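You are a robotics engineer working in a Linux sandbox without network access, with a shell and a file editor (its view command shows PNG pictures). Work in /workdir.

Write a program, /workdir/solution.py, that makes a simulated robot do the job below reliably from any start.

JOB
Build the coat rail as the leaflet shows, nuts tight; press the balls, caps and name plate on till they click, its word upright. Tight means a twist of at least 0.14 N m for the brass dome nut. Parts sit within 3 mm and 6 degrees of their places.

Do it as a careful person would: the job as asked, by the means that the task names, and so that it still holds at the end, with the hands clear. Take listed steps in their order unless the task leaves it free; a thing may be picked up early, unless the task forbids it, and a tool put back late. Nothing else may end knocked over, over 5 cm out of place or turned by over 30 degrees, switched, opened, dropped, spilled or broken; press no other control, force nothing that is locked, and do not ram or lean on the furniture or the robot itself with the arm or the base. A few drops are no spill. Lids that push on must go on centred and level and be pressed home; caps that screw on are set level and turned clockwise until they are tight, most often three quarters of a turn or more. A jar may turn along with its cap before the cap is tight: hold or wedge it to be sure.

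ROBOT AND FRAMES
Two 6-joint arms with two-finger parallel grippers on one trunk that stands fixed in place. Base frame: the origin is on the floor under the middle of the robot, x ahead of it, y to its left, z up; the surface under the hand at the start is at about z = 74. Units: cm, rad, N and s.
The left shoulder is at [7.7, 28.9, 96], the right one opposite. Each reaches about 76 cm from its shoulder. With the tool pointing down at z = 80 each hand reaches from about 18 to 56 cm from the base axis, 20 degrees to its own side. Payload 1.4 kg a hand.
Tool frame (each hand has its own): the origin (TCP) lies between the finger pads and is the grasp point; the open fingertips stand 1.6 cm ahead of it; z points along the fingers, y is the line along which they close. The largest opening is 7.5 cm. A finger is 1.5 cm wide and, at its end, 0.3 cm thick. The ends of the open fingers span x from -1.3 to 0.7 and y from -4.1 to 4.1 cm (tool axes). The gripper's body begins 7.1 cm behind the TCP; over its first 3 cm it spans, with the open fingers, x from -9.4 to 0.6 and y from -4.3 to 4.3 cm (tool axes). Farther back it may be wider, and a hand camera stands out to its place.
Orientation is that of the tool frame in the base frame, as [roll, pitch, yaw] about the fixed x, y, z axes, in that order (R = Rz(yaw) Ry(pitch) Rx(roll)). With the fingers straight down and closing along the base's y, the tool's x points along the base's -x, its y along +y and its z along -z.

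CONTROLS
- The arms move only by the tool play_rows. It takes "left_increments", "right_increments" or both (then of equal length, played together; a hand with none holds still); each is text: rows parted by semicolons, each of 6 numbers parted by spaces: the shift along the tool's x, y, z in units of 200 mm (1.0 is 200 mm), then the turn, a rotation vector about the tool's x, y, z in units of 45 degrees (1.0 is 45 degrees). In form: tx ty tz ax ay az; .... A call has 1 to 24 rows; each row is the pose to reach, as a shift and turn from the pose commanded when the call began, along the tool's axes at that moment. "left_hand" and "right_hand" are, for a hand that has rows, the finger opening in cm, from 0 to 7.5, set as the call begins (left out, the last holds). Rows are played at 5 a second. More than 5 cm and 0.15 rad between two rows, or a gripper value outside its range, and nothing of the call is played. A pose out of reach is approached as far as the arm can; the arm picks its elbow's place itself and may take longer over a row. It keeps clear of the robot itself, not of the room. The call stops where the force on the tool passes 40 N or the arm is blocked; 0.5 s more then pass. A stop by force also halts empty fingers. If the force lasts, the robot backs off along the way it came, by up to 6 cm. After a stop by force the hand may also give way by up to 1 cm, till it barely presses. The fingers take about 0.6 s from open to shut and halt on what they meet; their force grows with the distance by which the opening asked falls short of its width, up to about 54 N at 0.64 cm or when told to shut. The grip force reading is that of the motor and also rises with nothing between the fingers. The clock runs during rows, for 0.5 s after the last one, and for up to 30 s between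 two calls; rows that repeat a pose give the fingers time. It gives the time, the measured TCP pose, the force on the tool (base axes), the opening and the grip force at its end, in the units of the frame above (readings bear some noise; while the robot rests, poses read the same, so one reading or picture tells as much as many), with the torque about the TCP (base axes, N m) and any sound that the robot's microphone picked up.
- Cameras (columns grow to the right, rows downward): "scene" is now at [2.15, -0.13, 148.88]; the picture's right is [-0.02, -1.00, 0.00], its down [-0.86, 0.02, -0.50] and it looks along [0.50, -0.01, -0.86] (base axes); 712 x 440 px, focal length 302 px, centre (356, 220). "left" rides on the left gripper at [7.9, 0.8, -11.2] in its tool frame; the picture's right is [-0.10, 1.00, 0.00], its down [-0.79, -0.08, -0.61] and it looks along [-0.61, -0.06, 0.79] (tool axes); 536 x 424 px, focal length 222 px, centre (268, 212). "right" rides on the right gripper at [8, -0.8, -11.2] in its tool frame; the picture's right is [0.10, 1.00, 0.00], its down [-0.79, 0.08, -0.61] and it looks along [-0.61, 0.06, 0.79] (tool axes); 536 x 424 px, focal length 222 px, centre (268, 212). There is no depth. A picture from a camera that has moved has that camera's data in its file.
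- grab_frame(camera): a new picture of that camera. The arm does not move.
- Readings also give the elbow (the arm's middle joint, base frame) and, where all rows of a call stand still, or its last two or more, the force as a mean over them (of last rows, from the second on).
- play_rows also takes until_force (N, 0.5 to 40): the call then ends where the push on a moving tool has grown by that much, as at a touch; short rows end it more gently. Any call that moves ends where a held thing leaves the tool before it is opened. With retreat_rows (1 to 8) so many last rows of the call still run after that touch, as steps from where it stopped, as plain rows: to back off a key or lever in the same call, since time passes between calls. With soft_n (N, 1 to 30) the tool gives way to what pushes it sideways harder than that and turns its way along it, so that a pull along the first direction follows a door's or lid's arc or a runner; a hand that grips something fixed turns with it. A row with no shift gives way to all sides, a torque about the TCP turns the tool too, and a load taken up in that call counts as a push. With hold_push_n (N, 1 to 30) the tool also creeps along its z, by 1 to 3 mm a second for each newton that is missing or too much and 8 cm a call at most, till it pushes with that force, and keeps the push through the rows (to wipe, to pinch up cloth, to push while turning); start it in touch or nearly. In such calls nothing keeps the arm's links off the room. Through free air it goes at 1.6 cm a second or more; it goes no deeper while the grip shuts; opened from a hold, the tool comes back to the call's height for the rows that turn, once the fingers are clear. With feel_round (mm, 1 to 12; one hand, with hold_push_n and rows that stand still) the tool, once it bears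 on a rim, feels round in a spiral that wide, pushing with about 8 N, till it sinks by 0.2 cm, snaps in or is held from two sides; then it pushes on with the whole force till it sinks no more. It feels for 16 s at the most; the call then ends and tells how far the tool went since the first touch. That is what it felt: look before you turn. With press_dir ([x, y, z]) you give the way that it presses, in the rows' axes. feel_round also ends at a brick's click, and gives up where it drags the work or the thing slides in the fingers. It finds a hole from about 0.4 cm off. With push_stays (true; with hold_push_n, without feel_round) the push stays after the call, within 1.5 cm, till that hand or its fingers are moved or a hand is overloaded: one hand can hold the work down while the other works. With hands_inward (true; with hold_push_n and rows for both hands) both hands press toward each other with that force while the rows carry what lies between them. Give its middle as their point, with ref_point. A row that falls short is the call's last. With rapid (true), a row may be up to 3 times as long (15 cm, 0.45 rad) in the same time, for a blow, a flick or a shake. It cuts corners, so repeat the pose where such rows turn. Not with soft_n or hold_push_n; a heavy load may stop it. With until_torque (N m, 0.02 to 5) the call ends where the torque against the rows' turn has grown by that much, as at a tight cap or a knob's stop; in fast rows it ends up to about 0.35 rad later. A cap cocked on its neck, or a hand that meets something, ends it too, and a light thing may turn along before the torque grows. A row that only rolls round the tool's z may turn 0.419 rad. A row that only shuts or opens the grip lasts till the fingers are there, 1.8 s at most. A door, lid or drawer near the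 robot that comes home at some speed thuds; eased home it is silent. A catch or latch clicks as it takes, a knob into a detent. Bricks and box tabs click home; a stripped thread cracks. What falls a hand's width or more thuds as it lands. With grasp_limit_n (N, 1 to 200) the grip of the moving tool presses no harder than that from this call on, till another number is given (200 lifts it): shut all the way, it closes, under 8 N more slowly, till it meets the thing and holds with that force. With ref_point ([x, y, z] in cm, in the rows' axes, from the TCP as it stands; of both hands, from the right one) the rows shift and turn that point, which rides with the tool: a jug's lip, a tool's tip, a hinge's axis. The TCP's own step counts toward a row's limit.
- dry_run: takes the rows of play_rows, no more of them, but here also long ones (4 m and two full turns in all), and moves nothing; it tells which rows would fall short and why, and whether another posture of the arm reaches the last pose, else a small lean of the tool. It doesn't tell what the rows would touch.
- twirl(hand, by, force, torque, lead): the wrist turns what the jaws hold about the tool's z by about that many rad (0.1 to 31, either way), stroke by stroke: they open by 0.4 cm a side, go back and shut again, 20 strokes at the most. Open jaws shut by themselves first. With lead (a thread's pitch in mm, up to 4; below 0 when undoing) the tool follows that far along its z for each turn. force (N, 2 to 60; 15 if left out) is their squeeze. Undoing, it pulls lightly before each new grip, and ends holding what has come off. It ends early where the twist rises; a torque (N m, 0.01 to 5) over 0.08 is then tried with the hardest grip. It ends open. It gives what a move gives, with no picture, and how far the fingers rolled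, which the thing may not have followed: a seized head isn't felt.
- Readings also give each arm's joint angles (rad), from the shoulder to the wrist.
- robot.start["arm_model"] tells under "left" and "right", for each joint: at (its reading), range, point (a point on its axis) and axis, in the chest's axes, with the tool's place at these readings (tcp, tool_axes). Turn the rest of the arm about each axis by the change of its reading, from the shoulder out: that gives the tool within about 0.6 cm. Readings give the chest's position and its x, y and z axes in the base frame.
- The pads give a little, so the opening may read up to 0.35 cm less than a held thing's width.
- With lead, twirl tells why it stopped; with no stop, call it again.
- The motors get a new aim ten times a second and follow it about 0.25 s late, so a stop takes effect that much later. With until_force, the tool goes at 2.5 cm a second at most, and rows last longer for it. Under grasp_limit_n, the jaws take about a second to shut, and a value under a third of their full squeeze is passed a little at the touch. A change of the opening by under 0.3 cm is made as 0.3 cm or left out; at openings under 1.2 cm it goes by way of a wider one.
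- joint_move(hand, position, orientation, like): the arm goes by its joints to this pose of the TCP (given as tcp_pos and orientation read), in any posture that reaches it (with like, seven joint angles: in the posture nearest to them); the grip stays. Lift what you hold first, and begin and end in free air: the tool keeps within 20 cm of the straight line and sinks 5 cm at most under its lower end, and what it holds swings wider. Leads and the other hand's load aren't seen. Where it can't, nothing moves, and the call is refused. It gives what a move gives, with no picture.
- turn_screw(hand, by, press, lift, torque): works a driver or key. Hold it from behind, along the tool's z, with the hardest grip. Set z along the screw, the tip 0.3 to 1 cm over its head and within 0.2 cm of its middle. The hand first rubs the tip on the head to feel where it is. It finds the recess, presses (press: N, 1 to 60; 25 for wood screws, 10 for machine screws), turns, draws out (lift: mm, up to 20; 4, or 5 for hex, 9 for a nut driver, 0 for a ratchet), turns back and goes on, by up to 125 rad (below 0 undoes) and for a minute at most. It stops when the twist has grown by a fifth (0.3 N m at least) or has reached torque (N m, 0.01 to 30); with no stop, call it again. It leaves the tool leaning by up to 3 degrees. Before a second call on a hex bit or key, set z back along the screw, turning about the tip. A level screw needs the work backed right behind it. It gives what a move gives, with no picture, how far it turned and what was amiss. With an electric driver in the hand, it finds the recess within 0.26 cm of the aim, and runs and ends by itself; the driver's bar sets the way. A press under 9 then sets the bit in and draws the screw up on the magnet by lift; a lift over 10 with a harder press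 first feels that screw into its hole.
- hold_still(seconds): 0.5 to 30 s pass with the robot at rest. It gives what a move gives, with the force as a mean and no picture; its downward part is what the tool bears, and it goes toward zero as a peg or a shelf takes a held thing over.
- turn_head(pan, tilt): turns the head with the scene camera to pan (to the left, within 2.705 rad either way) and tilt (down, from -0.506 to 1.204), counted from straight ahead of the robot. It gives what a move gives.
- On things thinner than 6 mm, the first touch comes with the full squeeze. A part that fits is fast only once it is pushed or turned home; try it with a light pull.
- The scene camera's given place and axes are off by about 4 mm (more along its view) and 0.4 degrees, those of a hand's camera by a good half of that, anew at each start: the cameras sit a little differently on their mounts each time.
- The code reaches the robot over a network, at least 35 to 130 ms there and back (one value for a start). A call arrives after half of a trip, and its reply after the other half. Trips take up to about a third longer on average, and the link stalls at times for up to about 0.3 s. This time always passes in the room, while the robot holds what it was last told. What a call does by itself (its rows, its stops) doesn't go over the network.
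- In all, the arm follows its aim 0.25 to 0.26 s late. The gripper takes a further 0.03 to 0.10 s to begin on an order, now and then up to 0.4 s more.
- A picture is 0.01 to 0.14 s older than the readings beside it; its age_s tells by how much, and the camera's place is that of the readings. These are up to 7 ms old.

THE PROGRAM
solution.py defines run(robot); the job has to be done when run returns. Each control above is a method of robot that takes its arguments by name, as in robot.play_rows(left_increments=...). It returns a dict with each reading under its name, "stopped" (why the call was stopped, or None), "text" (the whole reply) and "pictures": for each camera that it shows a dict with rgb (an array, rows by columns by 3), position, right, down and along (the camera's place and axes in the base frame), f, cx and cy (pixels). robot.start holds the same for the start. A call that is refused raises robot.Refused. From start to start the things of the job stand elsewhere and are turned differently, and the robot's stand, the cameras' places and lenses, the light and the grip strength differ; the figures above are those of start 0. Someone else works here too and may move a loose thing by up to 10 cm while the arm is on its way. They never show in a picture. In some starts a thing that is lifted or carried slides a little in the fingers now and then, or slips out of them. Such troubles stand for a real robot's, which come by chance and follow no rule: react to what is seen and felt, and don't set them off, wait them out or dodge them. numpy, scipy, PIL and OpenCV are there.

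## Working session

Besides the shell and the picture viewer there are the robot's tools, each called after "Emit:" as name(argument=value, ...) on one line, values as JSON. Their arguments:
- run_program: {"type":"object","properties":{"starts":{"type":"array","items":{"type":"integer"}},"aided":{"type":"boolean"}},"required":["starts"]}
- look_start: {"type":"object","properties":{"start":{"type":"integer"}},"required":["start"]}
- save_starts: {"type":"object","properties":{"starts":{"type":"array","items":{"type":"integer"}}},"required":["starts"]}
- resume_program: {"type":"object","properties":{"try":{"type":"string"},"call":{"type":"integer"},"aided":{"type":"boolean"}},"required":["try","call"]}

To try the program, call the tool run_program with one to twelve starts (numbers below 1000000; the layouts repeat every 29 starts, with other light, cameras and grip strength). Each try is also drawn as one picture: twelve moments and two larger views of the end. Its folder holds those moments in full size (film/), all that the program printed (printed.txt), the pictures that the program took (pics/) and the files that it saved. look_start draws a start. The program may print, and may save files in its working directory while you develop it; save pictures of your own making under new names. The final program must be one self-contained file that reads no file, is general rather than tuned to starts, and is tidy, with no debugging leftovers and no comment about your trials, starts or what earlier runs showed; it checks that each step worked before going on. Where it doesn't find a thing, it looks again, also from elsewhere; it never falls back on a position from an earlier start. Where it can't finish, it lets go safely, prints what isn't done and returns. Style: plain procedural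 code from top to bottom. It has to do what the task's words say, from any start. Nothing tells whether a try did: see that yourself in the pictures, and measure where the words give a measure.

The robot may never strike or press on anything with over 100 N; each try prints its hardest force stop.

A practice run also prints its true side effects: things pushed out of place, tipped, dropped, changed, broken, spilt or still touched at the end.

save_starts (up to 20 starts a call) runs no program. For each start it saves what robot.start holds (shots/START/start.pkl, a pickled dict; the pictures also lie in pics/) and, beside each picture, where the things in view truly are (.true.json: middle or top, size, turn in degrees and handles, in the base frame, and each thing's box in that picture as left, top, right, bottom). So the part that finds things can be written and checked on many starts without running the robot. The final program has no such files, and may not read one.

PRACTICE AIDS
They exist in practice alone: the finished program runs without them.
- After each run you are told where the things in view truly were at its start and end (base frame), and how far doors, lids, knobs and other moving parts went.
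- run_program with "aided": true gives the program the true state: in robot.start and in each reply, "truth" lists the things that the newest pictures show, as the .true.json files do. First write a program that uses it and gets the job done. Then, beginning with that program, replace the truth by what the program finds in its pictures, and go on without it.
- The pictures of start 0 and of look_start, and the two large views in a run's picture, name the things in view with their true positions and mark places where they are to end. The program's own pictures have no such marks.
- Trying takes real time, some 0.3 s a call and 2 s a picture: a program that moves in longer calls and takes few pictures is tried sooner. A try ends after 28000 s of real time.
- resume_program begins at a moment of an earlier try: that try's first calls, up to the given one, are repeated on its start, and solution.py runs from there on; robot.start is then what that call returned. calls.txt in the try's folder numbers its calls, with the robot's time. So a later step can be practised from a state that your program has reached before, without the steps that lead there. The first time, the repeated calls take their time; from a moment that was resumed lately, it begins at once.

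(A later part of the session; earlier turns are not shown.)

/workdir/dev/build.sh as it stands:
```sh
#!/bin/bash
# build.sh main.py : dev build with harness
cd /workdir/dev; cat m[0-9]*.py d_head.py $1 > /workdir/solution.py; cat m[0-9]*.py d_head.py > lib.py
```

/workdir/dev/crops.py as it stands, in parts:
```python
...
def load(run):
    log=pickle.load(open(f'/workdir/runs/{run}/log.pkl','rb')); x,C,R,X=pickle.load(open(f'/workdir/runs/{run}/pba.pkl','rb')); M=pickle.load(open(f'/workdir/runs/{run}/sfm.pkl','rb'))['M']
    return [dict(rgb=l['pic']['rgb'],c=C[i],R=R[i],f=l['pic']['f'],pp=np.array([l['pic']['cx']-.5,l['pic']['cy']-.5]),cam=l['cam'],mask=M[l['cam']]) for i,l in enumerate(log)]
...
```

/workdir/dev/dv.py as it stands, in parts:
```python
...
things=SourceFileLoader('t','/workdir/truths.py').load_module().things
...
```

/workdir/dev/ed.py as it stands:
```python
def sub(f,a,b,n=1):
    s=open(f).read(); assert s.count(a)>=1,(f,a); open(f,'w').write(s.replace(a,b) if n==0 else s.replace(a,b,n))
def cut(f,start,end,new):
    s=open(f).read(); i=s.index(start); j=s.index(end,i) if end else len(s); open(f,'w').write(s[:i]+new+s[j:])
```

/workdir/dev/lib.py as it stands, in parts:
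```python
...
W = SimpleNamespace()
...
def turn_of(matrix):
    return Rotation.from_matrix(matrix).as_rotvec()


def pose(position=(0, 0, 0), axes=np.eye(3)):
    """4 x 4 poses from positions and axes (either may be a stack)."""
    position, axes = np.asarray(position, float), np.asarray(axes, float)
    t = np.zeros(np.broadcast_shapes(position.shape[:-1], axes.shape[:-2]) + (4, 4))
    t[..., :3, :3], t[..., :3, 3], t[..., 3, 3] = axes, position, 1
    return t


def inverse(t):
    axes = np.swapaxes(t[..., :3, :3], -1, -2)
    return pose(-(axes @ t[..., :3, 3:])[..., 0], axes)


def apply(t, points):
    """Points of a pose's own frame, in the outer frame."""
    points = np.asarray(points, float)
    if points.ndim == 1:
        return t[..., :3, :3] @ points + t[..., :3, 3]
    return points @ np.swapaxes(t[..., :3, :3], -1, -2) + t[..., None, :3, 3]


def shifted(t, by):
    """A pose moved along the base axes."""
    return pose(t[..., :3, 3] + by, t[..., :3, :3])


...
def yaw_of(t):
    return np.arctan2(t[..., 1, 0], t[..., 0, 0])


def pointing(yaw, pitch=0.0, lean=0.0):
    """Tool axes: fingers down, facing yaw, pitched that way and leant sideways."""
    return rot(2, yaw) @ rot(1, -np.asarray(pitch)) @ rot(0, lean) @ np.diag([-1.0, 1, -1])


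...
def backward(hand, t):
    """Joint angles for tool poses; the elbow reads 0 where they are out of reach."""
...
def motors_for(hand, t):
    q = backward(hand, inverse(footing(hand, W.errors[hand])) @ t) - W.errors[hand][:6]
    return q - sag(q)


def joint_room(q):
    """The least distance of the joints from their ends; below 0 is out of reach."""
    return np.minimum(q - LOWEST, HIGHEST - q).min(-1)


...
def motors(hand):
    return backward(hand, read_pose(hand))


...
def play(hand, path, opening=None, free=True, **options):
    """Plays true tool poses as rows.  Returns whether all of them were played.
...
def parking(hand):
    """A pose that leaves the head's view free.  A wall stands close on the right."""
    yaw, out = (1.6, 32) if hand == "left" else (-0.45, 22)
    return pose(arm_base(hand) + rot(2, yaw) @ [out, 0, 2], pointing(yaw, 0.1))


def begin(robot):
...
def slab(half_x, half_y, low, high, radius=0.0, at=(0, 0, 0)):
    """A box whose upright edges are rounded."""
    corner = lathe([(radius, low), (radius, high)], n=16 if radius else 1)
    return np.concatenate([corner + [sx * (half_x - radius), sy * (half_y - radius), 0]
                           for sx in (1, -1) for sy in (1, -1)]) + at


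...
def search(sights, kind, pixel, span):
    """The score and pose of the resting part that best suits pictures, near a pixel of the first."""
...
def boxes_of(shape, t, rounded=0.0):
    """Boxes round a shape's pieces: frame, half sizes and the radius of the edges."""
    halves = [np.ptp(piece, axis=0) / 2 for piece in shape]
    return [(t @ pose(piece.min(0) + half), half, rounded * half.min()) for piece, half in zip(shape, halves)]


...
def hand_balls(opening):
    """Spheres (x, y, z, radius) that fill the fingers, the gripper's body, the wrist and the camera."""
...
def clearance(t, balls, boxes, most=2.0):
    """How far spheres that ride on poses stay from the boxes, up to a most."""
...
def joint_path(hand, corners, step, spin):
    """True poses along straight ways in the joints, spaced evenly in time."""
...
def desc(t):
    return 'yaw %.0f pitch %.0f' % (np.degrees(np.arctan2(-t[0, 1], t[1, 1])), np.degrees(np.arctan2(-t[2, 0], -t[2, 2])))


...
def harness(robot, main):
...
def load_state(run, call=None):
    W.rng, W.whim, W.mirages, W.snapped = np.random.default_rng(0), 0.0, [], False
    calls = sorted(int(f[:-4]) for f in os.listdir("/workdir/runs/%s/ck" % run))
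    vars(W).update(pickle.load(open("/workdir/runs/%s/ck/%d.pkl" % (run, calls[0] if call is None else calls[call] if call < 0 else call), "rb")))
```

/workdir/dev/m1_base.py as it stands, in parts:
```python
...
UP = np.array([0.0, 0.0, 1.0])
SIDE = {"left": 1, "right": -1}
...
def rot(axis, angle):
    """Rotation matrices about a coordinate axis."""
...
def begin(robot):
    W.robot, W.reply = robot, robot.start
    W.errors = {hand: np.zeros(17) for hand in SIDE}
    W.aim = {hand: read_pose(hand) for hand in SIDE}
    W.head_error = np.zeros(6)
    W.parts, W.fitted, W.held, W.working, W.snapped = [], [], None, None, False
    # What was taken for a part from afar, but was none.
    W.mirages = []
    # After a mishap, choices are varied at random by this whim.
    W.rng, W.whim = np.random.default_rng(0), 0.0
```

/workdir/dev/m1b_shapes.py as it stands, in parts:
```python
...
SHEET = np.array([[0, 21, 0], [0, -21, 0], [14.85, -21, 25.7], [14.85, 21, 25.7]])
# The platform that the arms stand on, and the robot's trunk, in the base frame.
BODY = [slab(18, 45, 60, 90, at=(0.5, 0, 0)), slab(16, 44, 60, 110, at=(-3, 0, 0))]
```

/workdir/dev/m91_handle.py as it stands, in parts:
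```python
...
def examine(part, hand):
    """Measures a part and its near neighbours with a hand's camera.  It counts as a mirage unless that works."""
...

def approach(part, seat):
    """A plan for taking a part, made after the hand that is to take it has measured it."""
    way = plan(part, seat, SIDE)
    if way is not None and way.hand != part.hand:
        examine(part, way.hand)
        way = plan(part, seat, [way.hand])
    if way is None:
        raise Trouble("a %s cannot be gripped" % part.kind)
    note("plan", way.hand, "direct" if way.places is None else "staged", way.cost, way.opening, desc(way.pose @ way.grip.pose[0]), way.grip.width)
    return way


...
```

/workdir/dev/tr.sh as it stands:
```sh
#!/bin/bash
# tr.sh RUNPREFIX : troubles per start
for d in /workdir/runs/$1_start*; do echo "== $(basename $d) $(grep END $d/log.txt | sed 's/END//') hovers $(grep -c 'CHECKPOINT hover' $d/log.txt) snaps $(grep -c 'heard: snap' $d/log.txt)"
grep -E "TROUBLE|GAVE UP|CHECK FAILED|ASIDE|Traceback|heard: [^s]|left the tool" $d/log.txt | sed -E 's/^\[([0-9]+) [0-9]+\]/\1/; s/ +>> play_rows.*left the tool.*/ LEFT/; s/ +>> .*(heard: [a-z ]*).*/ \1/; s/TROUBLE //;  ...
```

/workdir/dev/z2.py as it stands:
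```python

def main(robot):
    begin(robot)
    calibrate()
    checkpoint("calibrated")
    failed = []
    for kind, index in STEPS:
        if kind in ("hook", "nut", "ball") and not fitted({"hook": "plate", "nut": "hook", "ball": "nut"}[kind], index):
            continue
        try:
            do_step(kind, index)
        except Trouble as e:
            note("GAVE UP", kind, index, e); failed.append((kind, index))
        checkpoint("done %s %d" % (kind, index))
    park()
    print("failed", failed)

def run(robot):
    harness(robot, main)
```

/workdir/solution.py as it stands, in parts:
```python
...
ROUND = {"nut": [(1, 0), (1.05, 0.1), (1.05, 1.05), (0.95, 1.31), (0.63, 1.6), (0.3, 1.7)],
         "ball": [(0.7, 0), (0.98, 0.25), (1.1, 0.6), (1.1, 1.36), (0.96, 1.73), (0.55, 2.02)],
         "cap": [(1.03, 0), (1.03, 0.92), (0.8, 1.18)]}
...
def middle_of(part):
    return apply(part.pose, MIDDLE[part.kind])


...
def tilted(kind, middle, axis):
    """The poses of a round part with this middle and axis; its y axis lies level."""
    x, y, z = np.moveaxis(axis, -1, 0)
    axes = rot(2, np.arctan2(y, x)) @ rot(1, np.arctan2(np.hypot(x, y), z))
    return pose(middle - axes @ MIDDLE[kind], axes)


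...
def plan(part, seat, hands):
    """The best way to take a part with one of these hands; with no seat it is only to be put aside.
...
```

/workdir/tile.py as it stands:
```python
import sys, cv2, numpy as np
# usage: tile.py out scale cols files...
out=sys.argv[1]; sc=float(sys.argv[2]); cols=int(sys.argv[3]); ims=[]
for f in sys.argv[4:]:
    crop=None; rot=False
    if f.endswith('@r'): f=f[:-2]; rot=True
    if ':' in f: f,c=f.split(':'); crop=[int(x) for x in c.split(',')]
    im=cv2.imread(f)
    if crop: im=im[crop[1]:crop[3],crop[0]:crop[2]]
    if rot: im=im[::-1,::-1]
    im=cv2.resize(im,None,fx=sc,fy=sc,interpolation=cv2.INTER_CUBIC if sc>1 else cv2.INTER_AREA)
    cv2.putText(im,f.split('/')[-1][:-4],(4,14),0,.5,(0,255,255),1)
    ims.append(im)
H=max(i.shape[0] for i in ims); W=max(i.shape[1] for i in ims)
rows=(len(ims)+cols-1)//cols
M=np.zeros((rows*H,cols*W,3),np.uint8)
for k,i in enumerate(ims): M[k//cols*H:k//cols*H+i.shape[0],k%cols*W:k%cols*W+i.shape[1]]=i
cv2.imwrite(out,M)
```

View /workdir/v/a.png

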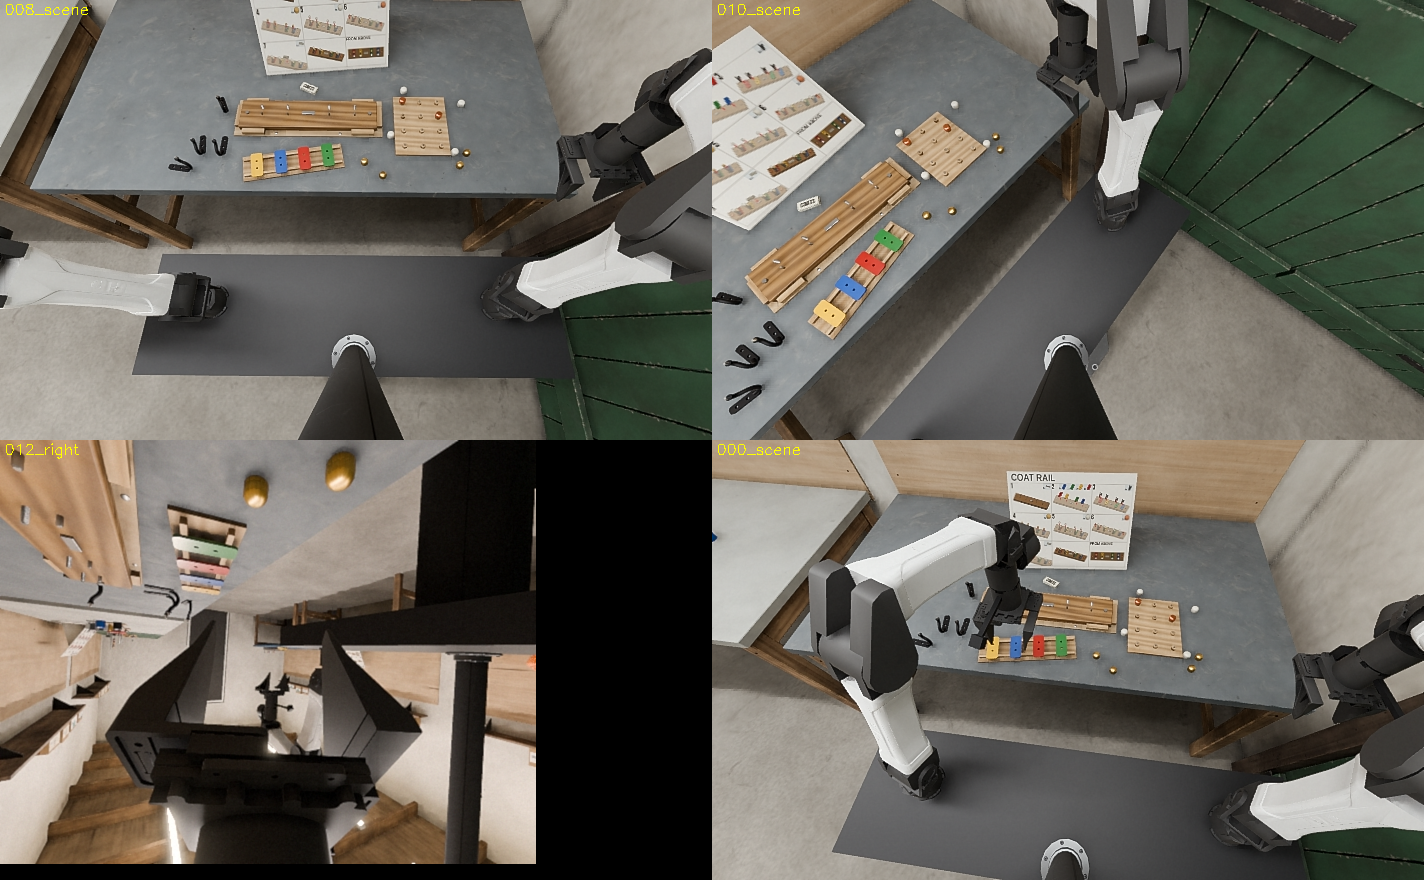

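```bash
cd /workdir; cat > /tmp/a.py <<'E'
import json,numpy as np
def cam(f):
    j=json.load(open('runs/030_start20/pics/%s.json'%f)); return j
for f,pts in (('008_scene',[(162,254),(133,374),(400,256),(400,377),(205,300),(353,352),(505,300)]),('010_scene',[(1187-712,213),(1108-712,185)]),('000_scene',[(878-712,727-440),(833-712,851-440),(1200-712,758-440)])):
    j=cam(f); print(j)
    for u,v in pts:
        d=np.array(j['along'])+(u-j['cx'])/j['f']*np.array(j['right'])+(v-j['cy'])/j['f']*np.array(j['down']); p=np.array(j['position'])
        print(f,u,v,[ (p+d*(z-p[2])/d[2]).round(1).tolist() for z in (86,88,90)])
j=cam('012_right'); print(j)
for u,v in [(281,626-440),(281,646-440),(535,591-440),(535,651-440),(420,606-440),(420,648-440),(470,655-440),(420,441-440),(531,441-440)]:
    d=np.array(j['along'])+(u-j['cx'])/j['f']*np.array(j['right'])+(v-j['cy'])/j['f']*np.array(j['down']); p=np.array(j['position'])
    print(u,v,[ (p+d*(x-p[0])/d[0]).round(1).tolist() for x in (18,16,14)])
E
python3 /tmp/a.py; python3 tile.py v/a.png 2.5 1 runs/030_start20/pics/012_right.png:200,0,536,260
```

```text
{'position': [1.03, -0.0, 147.9], 'right': [-0.0001, -1.0, 0.0], 'down': [-0.9324, 0.0001, -0.3615], 'along': [0.3615, -0.0001, -0.9324], 'f': 284.0, 'cx': 356.0, 'cy': 220.0, 'age_s': 0.048}
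008_scene 162 254 [[16.9, 43.3, 86.0], [16.4, 41.9, 88.0], [15.9, 40.5, 90.0]]
008_scene 133 374 [[-6.9, 43.1, 86.0], [-6.6, 41.7, 88.0], [-6.4, 40.3, 90.0]]
008_scene 400 256 [[16.4, -9.8, 86.0], [15.9, -9.5, 88.0], [15.4, -9.2, 90.0]]
008_scene 400 377 [[-7.4, -8.5, 86.0], [-7.1, -8.2, 88.0], [-6.8, -7.9, 90.0]]
008_scene 205 300 [[6.9, 31.8, 86.0], [6.8, 30.8, 88.0], [6.6, 29.8, 90.0]]
008_scene 353 352 [[-3.0, 0.6, 86.0], [-2.9, 0.6, 88.0], [-2.8, 0.6, 90.0]]
008_scene 505 300 [[6.9, -31.4, 86.0], [6.8, -30.4, 88.0], [6.6, -29.4, 90.0]]
{'position': [-1.1, -4.4, 147.9], 'right': [-0.7824, -0.6228, 0.0], 'down': [-0.5807, 0.7295, -0.3615], 'along': [0.2251, -0.2828, -0.9324], 'f': 284.0, 'cx': 356.0, 'cy': 220.0, 'age_s': 0.047}
010_scene 475 213 [[-7.0, -42.1, 86.0], [-6.8, -40.8, 88.0], [-6.6, -39.6, 90.0]]
010_scene 396 185 [[11.9, -36.5, 86.0], [11.5, -35.5, 88.0], [11.1, -34.4, 90.0]]
{'position': [2.13, 0.82, 148.9], 'right': [0.1202, -0.9927, 0.0], 'down': [-0.8556, -0.1036, -0.5071], 'along': [0.5034, 0.061, -0.8619], 'f': 284.0, 'cx': 356.0, 'cy': 220.0, 'age_s': 0.038}
000_scene 166 287 [[16.3, 45.7, 86.0], [15.9, 44.3, 88.0], [15.4, 42.9, 90.0]]
000_scene 121 411 [[-6.8, 43.3, 86.0], [-6.6, 42.0, 88.0], [-6.3, 40.6, 90.0]]
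000_scene 488 318 [[18.1, -25.6, 86.0], [17.6, -24.8, 88.0], [17.1, -24.0, 90.0]]
{'position': [54.38, -20.08, 89.06], 'right': [-0.8802, -0.4677, -0.0813], 'down': [-0.0768, -0.0286, 0.9966], 'along': [-0.4684, 0.8834, -0.0107], 'f': 222.2, 'cx': 268.0, 'cy': 212.0, 'age_s': 0.024}
281 186 [[18.0, 41.1, 79.7], [16.0, 44.5, 79.1], [14.0, 47.8, 78.6]]
281 206 [[18.0, 40.1, 86.1], [16.0, 43.4, 85.9], [14.0, 46.7, 85.8]]
535 151 [[18.0, -12.1, 79.8], [16.0, -11.7, 79.3], [14.0, -11.2, 78.8]]
535 211 [[18.0, -12.4, 86.4], [16.0, -12.0, 86.2], [14.0, -11.6, 86.1]]
420 166 [[18.0, -0.4, 79.7], [16.0, 0.6, 79.1], [14.0, 1.7, 78.6]]
420 208 [[18.0, -0.9, 86.2], [16.0, 0.2, 86.0], [14.0, 1.2, 85.9]]
470 215 [[18.0, -7.0, 87.0], [16.0, -6.2, 86.9], [14.0, -5.5, 86.8]]
420 1 [[18.0, 1.5, 52.1], [16.0, 2.6, 50.1], [14.0, 3.8, 48.1]]
531 1 [[18.0, -11.0, 62.4], [16.0, -10.5, 60.9], [14.0, -10.1, 59.5]]
```

View /workdir/v/a.png

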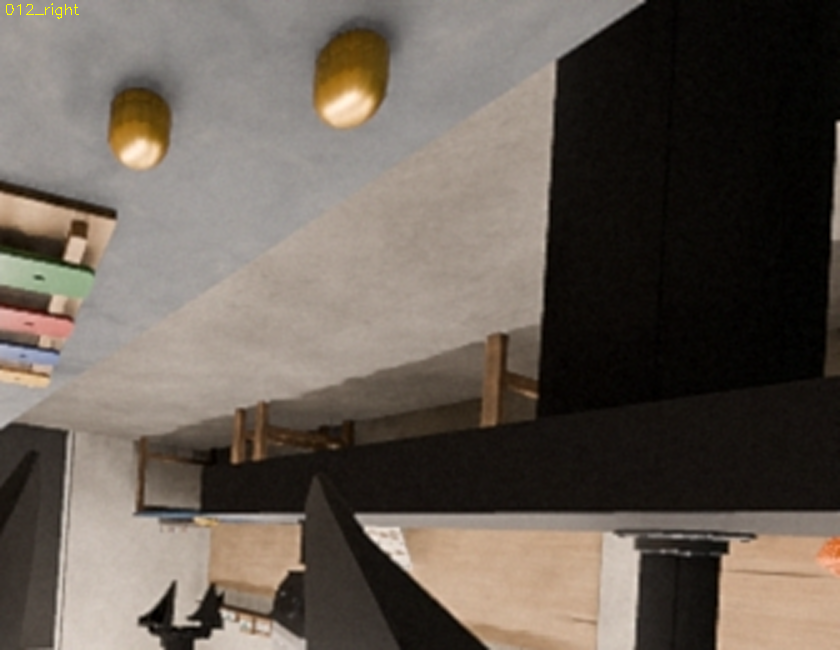

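```bash
cd /workdir/dev; export OMP_NUM_THREADS=1 OPENBLAS_NUM_THREADS=1; cat t47.py; cat > /tmp/a.py <<'E'
import sys; sys.path.insert(0,'/workdir/dev')
from lib import *
B=boxes_of([slab(12,43,79,86,at=(5,0,0))],np.eye(4))
for x in (22,18.8,18):
    t=pose([x,-5,75.5],pointing(.5,-.3)); b=hand_balls(7.5)
    c=np.array([clearance(t,b[i:i+1],B,9) for i in range(len(b))]); i=c.argmin(); print(x,c.min(),b[i], apply(t,b[i,:3]))
E
python3 /tmp/a.py; grep -h "meet the robot" /workdir/runs/*/log.txt /workdir/runs/*/printed.txt | cut -c1-300 | head
```

```text
from dv import *
import glob
def simulate(p,seat,n=8):
    txt=''
    for k in range(n):
        w=plan(p,seat,SIDE)
        if w is None: return False,txt+' FAIL(%.0f,%.0f T%.0f Y%.0f)'%(*p.pose[:2,3],np.degrees(np.arccos(min(p.pose[2,2],1))),np.degrees(yaw_of(p.pose)))
        txt+=w.hand[0].upper()+{1.2:'c',.95:'n'}.get(w.grip.width[0],'')
        if w.places is None: return True,txt+'%d'%np.round(np.degrees(np.arctan2(-w.grip.pose[0,2,0],-w.grip.pose[0,2,2])))+'(%.1f)'%w.cost
        tools,c,_=put_effort(w.hand,w.places,w.grip,obstacles(p)); c=c[:,0]+w.onward
        if not np.isfinite(c.min()): return False,txt+' NOPUT'
        P=w.places[c.argmin()]; kind=p.kind; ax=P[:3,2]*[1,1,abs(P[2,2])>.5] if kind in ROUND else None
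        if kind in ROUND and abs(P[2,2])>.5: ax=ax*UP+1e-9
        p.pose=resting(kind,tilted(kind,np.zeros(3),ax)[:3,:3],apply(P,MIDDLE[kind])*[1,1,0]+TABLE*UP) if kind in ROUND else P
    return False,txt+' LOOP'
if __name__=='__main__':
  print(len(GRIPS['hook']))
  for run,call in (('029_start23',421),('029_start28',None)):
    load_state(run,call); W.whim=0; W.held=None; rng=np.random.default_rng(1); base=[p for p in W.parts]
    for i in range(12):
        while True:
            c=np.array([rng.uniform(24,62),rng.uniform(-40,75),TABLE])
            t=resting('hook',rot(2,rng.uniform(0,6.3))@RESTS['hook'][rng.integers(1,3)],c)
            W.parts=base
            if np.linalg.norm((c-arm_base(nearest_hand(c)))[:2])<62 and clearance(pose(.3*UP),part_balls('hook',t),obstacles())>0.1: break
        p=SimpleNamespace(kind='hook',colour=None,pose=t); W.parts=base+[p]; t0=time.time()
        print(c[:2].round(),'r%.0f'%np.linalg.norm((c-arm_base(nearest_hand(c)))[:2]),simulate(p,W.rail@on_rail('hook',3))[1],'%.0fs'%(time.time()-t0),flush=True)
22 1 [  8.4   0.  -11.6   2. ] [17.966 -7.204 89.064]
18.8 0 [-1.118  4.507 -2.8    0.757] [18.302 -0.136 77.845]
18 -1 [-0.46  4.91 -4.    1.16] [17.069  0.086 79.185]
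[16 19]    >> play_rows {} ["left hand out of reach, approached as far as the arm can: row 10 (row 10: the arm would meet the robot's body; short by 0.3 cm and 0.017 rad)", 'the right forearm leant on something, up to 9 N', 'hardest press of base, trunk or arm so far: 36 N', 'stops so far: 1']
[94 140]    >> play_rows {'left_hand': 4.0} ["left hand out of reach, approached as far as the arm can: row 12 (row 12: the arm would meet the robot's body; short by 0.3 cm and 0.157 rad)"]
[77 113]    >> play_rows {'left_hand': 4.0} ["left hand out of reach, approached as far as the arm can: row 11 (row 11: the arm would meet the robot's body; short by 0.2 cm and 0.07 rad)"]
[88 130]    >> play_rows {'left_hand': 4.0} ["left hand out of reach, approached as far as the arm can: row 11 (row 11: the arm would meet the robot's body; short by 0.3 cm and 0.14 rad)"]
[204 331]    >> play_rows {} ["right hand out of reach, approached as far as the arm can: row 3 (row 3: the arm would meet the robot's body; short by 0.7 cm and 0.0 rad)"]
[244 392]    >> play_rows {} ["left hand out of reach, approached as far as the arm can: row 18 (row 18: the arm would meet the robot's body; short by 0.7 cm and 0.0 rad)"]
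[1 4] 18 right hand would fall short: row 2 (row 2: the arm would meet the robot's body; short by 0.8 cm and 0.0 rad; no clear posture reaches the last pose from here; it does with the tool turned by [-0.122, 0.227, 0.0] rad about the base axes)
[1 4] 14 right hand would fall short: row 2 (row 2: the arm would meet the robot's body; short by 4.7 cm and 0.0 rad; no clear posture reaches the last pose from here)
```

```bash
cd /workdir/dev; cat > x11.py <<'E'

import re
def dry(hand, ts):
    local = inverse(W.aim[hand]) @ np.array(ts)
    numbers = np.c_[local[:, :3, 3] / 20, turn_of(local[:, :3, :3]) / (np.pi / 4)]
    return W.robot._r.dry_run(**{hand + "_increments": ";".join(" ".join("%.5f" % x for x in row) for row in numbers)})["text"]

def main(robot):
    begin(robot)
    play("left", joint_path("left", np.array([motors("left"), motors_for("left", parking("left"))]), 4.5, 0.14))
    rng = np.random.default_rng(int(abs(robot.start["left_tcp_pos"][0]) * 100)); out = []
    while len(out) < 110:
        y = rng.uniform(-55, 10)
        t = pose([12, y, rng.choice([75.5, 75.5, 78, 84])], pointing(np.arctan2(y + 30, 14) + rng.uniform(-1.8, 1.8), rng.uniform(-0.9, 0.5), rng.uniform(-.2, .2)))
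        path = shifted(t, np.outer(np.arange(22, -1, -2), [1, 0, 0]))
        q = backward("right", path)
        n = np.cumprod(joint_room(q) > 0.03).sum()
        if n < 5:
            continue
        try:
            txt = dry("right", [shifted(path[0], [0, 0, 3]), path[0], path[n - 1]])
        except robot.Refused as e:
            txt = "REFUSED " + str(e)
        out.append((path[n - 1], txt))
    pickle.dump(out, open("dry.pkl", "wb"))

def run(robot):
    harness(robot, main)
E
./build.sh x11.py
```

```text
(no output)
```

Emit:
run_program(starts=[20], aided=true)

```text
start 20: the program ran to its end; ended at 9 s after 111 calls; force stops 0; side effects: none; picture: runs/031_start20/film.png
truly, at the start (base frame, cm): red back plate middle [48.1, 15.3, 75.7], turned -80.0 degrees; swan neck hook middle [68.4, 43.3, 77.3], turned -66.0 degrees; yellow back plate middle [45.7, 29.1, 75.7], turned -80.0 degrees; swan neck hook middle [52.8, 47.3, 77.3], turned -81.0 degrees; green back plate middle [49.4, 8.4, 75.7], turned -80.0 degrees; swan neck hook middle [52.5, 40.8, 77.3], turned -89.0 degrees; blue back plate middle [46.9, 22.2, 75.7], turned -80.0 degrees; swan neck hook middle [45.2, 51.8, 77.3], turned -8.0 degrees; brass dome nut middle [47.7, -2.6, 74.9], turned 154.0 degrees; white ball middle [69.9, -34.2, 75.0], turned 80.0 degrees; brass dome nut middle [46.8, -31.2, 74.9], turned -100.0 degrees; white ball middle [57.3, -10.8, 75.0], turned 53.0 degrees; brass dome nut middle [43.2, -8.0, 74.9], turned 133.0 degrees; white ball middle [75.2, -15.7, 75.0], turned 144.0 degrees; brass dome nut middle [51.2, -33.8, 74.9], turned 0.0 degrees; white ball middle [51.2, -30.0, 75.0], turned -165.0 degrees
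truly, at the end (base frame, cm): red back plate middle [48.1, 15.3, 75.7], turned -80.0 degrees; swan neck hook middle [68.4, 43.3, 77.3], turned -66.0 degrees; yellow back plate middle [45.7, 29.1, 75.7], turned -80.0 degrees; swan neck hook middle [52.8, 47.3, 77.3], turned -81.0 degrees; green back plate middle [49.4, 8.4, 75.7], turned -80.0 degrees; swan neck hook middle [52.5, 40.8, 77.3], turned -89.0 degrees; blue back plate middle [46.9, 22.2, 75.7], turned -80.0 degrees; swan neck hook middle [45.2, 51.8, 77.3], turned -8.0 degrees; brass dome nut middle [47.7, -2.6, 74.9], turned 154.0 degrees; white ball middle [69.9, -34.2, 75.0], turned 80.0 degrees; brass dome nut middle [46.8, -31.2, 74.9], turned -100.0 degrees; white ball middle [57.3, -10.8, 75.0], turned 53.0 degrees; brass dome nut middle [43.2, -8.0, 74.9], turned 133.0 degrees; white ball middle [75.2, -15.7, 75.0], turned 144.0 degrees; brass dome nut middle [51.2, -33.8, 74.9], turned 0.0 degrees; white ball middle [51.2, -30.0, 75.0], turned -165.0 degrees
```

```bash
cd /workdir/dev; export OMP_NUM_THREADS=1 OPENBLAS_NUM_THREADS=1; cat > /tmp/a.py <<'E'
import sys,re; sys.path.insert(0,'/workdir/dev')
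from lib import *
out=pickle.load(open('/workdir/runs/031_start20/dry.pkl','rb'))
B=boxes_of([slab(12,43,79,86,at=(5,0,0))],np.eye(4)); b=hand_balls(7.5)
rows=[]
for t,txt in out:
    m=re.search(r'row (\d): ([^;]*); short by ([\d.]+) cm and ([\d.]+)',txt)
    if m and m[1]=='3':
        t=shifted(t,[float(m[3]),0,0])
    elif m: print('  other',txt[:150]); continue
    c=np.array([clearance(t,b[i:i+1],B,9.0) for i in range(len(b))]); i=c.argmin()
    rows.append((m[2][-12:] if m else 'ok',round(float(c.min()),2),b[i].round(1).tolist(),apply(t,b[i,:3]).round(1).tolist(),desc(t)))
import collections
print(collections.Counter(r[0] for r in rows))
R=sorted([r for r in rows if r[0]!='ok'],key=lambda r:-r[1])
for r in R[:14]+R[14::6]: print(r)
print([r[1] for r in rows if r[0]=='ok'])
E
python3 /tmp/a.py
```

```text
Counter({"robot's body": 68, 'ok': 42})
("robot's body", 0.69, [-8.0, 4.7, -5.3, 1.0], [18.7, -9.3, 79.7], 'yaw 153 pitch -4')
("robot's body", 0.29, [-8.0, 4.7, -5.3, 1.0], [18.3, -6.6, 80.0], 'yaw 122 pitch -7')
("robot's body", 0.18, [8.4, 0.0, -11.6, 2.0], [19.2, 1.1, 82.6], 'yaw -49 pitch 24')
("robot's body", 0.16, [-8.0, 4.7, -5.3, 1.0], [18.1, 4.4, 82.2], 'yaw 162 pitch 15')
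("robot's body", 0.14, [-8.0, 4.7, -5.3, 1.0], [18.1, -7.9, 83.9], 'yaw 102 pitch -33')
("robot's body", 0.09, [-0.8, -2.9, -7.6, 1.6], [18.2, -44.2, 82.1], 'yaw -21 pitch -26')
("robot's body", 0.08, [-8.0, 4.7, -5.3, 1.0], [18.1, 7.9, 81.7], 'yaw 109 pitch 4')
("robot's body", 0.08, [-8.0, 4.7, -5.3, 1.0], [18.1, -0.4, 83.7], 'yaw 113 pitch 25')
("robot's body", 0.01, [-8.0, 4.7, -5.3, 1.0], [18.0, 4.6, 84.3], 'yaw 101 pitch 6')
("robot's body", -0.12, [-0.7, 4.3, -1.7, 0.5], [16.9, -43.4, 86.2], 'yaw 33 pitch -16')
("robot's body", -0.14, [8.4, 0.0, -11.6, 2.0], [18.9, -4.6, 84.9], 'yaw -26 pitch 13')
("robot's body", -0.21, [-0.8, 5.3, -5.3, 1.5], [18.3, -16.7, 81.7], 'yaw 100 pitch 15')
("robot's body", -0.23, [0.3, 4.1, -0.8, 0.4], [17.2, -9.2, 85.5], 'yaw 72 pitch 2')
("robot's body", -0.27, [-0.1, 4.6, -2.8, 0.8], [17.0, -7.4, 86.5], 'yaw 42 pitch 17')
("robot's body", -0.28, [-0.8, 5.3, -5.3, 1.5], [18.3, -8.0, 82.7], 'yaw 12 pitch 4')
("robot's body", -0.37, [-0.8, 5.3, -5.3, 1.5], [18.2, -30.2, 79.1], 'yaw 35 pitch -38')
("robot's body", -0.42, [0.1, -4.3, -1.7, 0.6], [17.1, -41.4, 79.7], 'yaw -19 pitch -25')
("robot's body", -0.47, [-0.5, 4.9, -4.0, 1.2], [17.7, -16.1, 79.5], 'yaw 39 pitch -27')
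("robot's body", -0.54, [-0.8, 5.3, -5.3, 1.5], [18.0, -12.0, 82.3], 'yaw 66 pitch -10')
("robot's body", -0.58, [-0.8, 5.3, -5.3, 1.5], [18.0, -1.1, 79.9], 'yaw 82 pitch -14')
("robot's body", -0.78, [8.4, 0.0, -11.6, 2.0], [18.2, -10.7, 82.1], 'yaw 31 pitch 26')
("robot's body", -0.91, [0.1, 4.3, -1.7, 0.6], [16.6, 8.1, 85.6], 'yaw 75 pitch 22')
("robot's body", -1.28, [8.4, 0.0, -11.6, 2.0], [17.6, -41.3, 86.4], 'yaw -15 pitch 4')
[-0.2, 0.29, 3.07, 4.5, 0.32, 5.96, 5.85, 2.57, 1.16, 2.78, 0.57, 0.32, 1.0, 3.51, 6.32, 6.52, 0.92, 3.49, 1.44, -0.02, 0.53, 7.28, 3.17, 8.98, 3.23, 0.83, 6.55, -0.8, 3.18, -0.24, 7.3, 5.11, 2.9, 6.09, 1.73, 0.14, 3.97, 6.13, 5.88, 2.11, 1.03, 5.22]
```

```bash
cd /workdir/dev; export OMP_NUM_THREADS=1 OPENBLAS_NUM_THREADS=1; python3 - <<'E'
from ed import *
cut('m1b_shapes.py',"# The platform that the arms stand on",None,'''# The platform that the arms stand on, the robot's column and the arms' bases, in the base frame.
BODY = [slab(12.9, 43.9, 78.2, 86.8, at=(5, 0, 0)), slab(10, 10, 0, 150),
        *(slab(7, 7, 86, 103, at=(6, y, 0)) for y in (30, -30))]
''')
E
./build.sh z2.py; (python3 t14.py 5,24,6,2 & python3 t14.py 1,3,4,7,8; wait)
```

```text
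1 rail 54,19 nut3:L20(4.5) name0: FAIL(66,2 T0 Y12) 2s
3 rail 50,25 nut0:L20(3.4) nut1:L20(3.7) nut2:L20(3.4) nut3:RL20(5.0) 3s
5 rail 44,14  6s
4 rail 54,25  2s
24 rail 44,20 plate0:[aside ball][aside nut]L-10(0.8) 3s
6 rail 48,30 ball2: FAIL(61,-14 T41 Y66) 3s
7 rail 44,25 plate0:[aside nut]L-10(0.3) 5s
2 rail 44,30 nut3:none 5s
8 rail 48,30 name0: FAIL(68,3 T0 Y168) 5s
```

```bash
cd /workdir/dev; export OMP_NUM_THREADS=1 OPENBLAS_NUM_THREADS=1; cat > /tmp/a.py <<'E'
import sys; sys.path.insert(0,'/workdir/dev')
from t47 import *
s=6
run=sorted(glob.glob('/workdir/runs/02[389]_start%s'%s))[-1].split('/')[-1]; load_state(run); W.held=None
for a in things(s): print(a['name'],a['centre'],a['yaw'],a['tilt'])
print(W.rail[:3,3],W.board[:3,3],yaw_of(W.board),W.leaflet[:3,3])
E
python3 /tmp/a.py; cd ..; python3 tile.py v/a.png 3 1 shots/6/pics/000_scene.png:300,60,620,300
```

```text
red back plate [29.8, 30.5, 75.7] -87.0 0
swan neck hook [37.9, 63.0, 77.3] 147.0 0
yellow back plate [29.1, 44.4, 75.7] -87.0 0
swan neck hook [28.9, 59.3, 77.3] -93.0 0
green back plate [30.1, 23.5, 75.7] -87.0 0
swan neck hook [29.6, 53.1, 77.3] 83.0 0
blue back plate [29.5, 37.5, 75.7] -87.0 0
swan neck hook [62.5, 75.8, 77.3] -113.0 0
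brass dome nut [30.4, -1.4, 74.9] 1.0 0
white ball [31.1, -15.7, 75.0] 48.0 0
brass dome nut [53.2, -17.3, 74.9] -37.0 0
white ball [61.6, -13.5, 75.2] 66.0 41
brass dome nut [29.2, 17.9, 75.1] 84.0 20
white ball [40.2, 28.5, 75.0] -22.0 0
brass dome nut [31.9, 2.8, 74.9] 91.0 0
white ball [62.9, -6.2, 75.0] 126.0 0
[48.494 30.13  76.6  ] [46.29  -4.444 74.9  ] -0.048771529641949696 [65.939 25.32  74.856]
```

View /workdir/v/a.png

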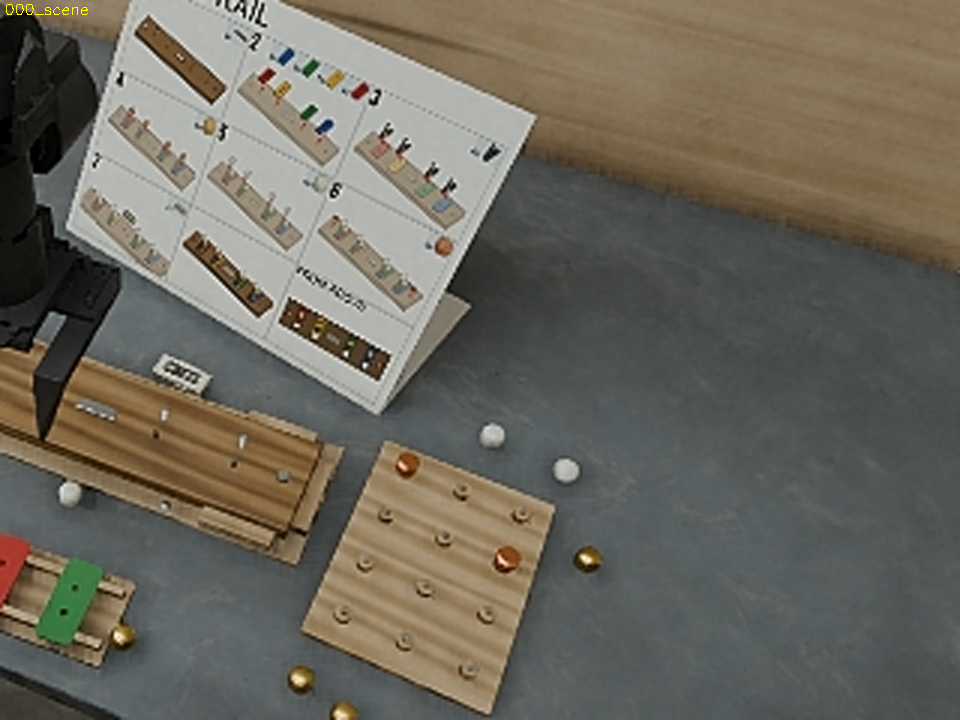

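```bash
cd /workdir/dev; export OMP_NUM_THREADS=1 OPENBLAS_NUM_THREADS=1; python3 - <<'E'
from ed import *
sub('m91_handle.py','''    way = plan(part, seat, SIDE)
    if way is not None and way.hand != part.hand:
        examine(part, way.hand)
        way = plan(part, seat, [way.hand])
    if way is None:
''','''    way = plan_or_askew(part, seat, SIDE)
    if way is not None and way.hand != part.hand:
        examine(part, way.hand)
        way = plan_or_askew(part, seat, [way.hand])
    if way is None:
''')
sub('m91_handle.py','''def approach(part, seat):''','''def plan_or_askew(part, seat, hands):
    """A plan for a part; a round one that lies too awkwardly is taken as if it stood, to be put aside."""
    way = plan(part, seat, hands)
    if way is None and part.kind in ROUND:
        part.pose = tilted(part.kind, middle_of(part), UP)
        way = plan(part, None, hands)
    return way


def approach(part, seat):''')
sub('m1_base.py','''    W.parts, W.fitted, W.held, W.working, W.snapped = [], [], None, None, False
''','''    W.parts, W.fitted, W.held, W.working = [], [], None, None
    # Whether the part of the present step has gone on, whether it snapped, and where it was last lost.
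    W.fast, W.snapped, W.lost = False, False, None
''')
sub('tr.sh','TROUBLE|GAVE UP','TROUBLE|MIRAGE|GAVE UP')
E
./build.sh z2.py; cat > /tmp/a.py <<'E'
import sys; sys.path.insert(0,'/workdir/dev')
from t47 import *
load_state('023_start6'); W.held=None
p=SimpleNamespace(kind='ball',colour=None,pose=tilted('ball',np.array([61.6,-13.5,75.2]),rot(2,np.radians(66))@rot(1,np.radians(41))@UP))
W.parts=[q for q in W.parts if np.linalg.norm(middle_of(q)-middle_of(p))>2]+[p]
w=plan_or_askew(p,W.rail@pose([-2.5,6.5,6.4]),SIDE); print(w.hand,w.cost,desc(w.pose@w.grip.pose[0]),w.places is None)
E
python3 /tmp/a.py; python3 -m pyflakes ../solution.py 2>&1 | head
```

```text
right 2.674532925199433 yaw -0 pitch 30 False
python3.13: No module named pyflakes
```

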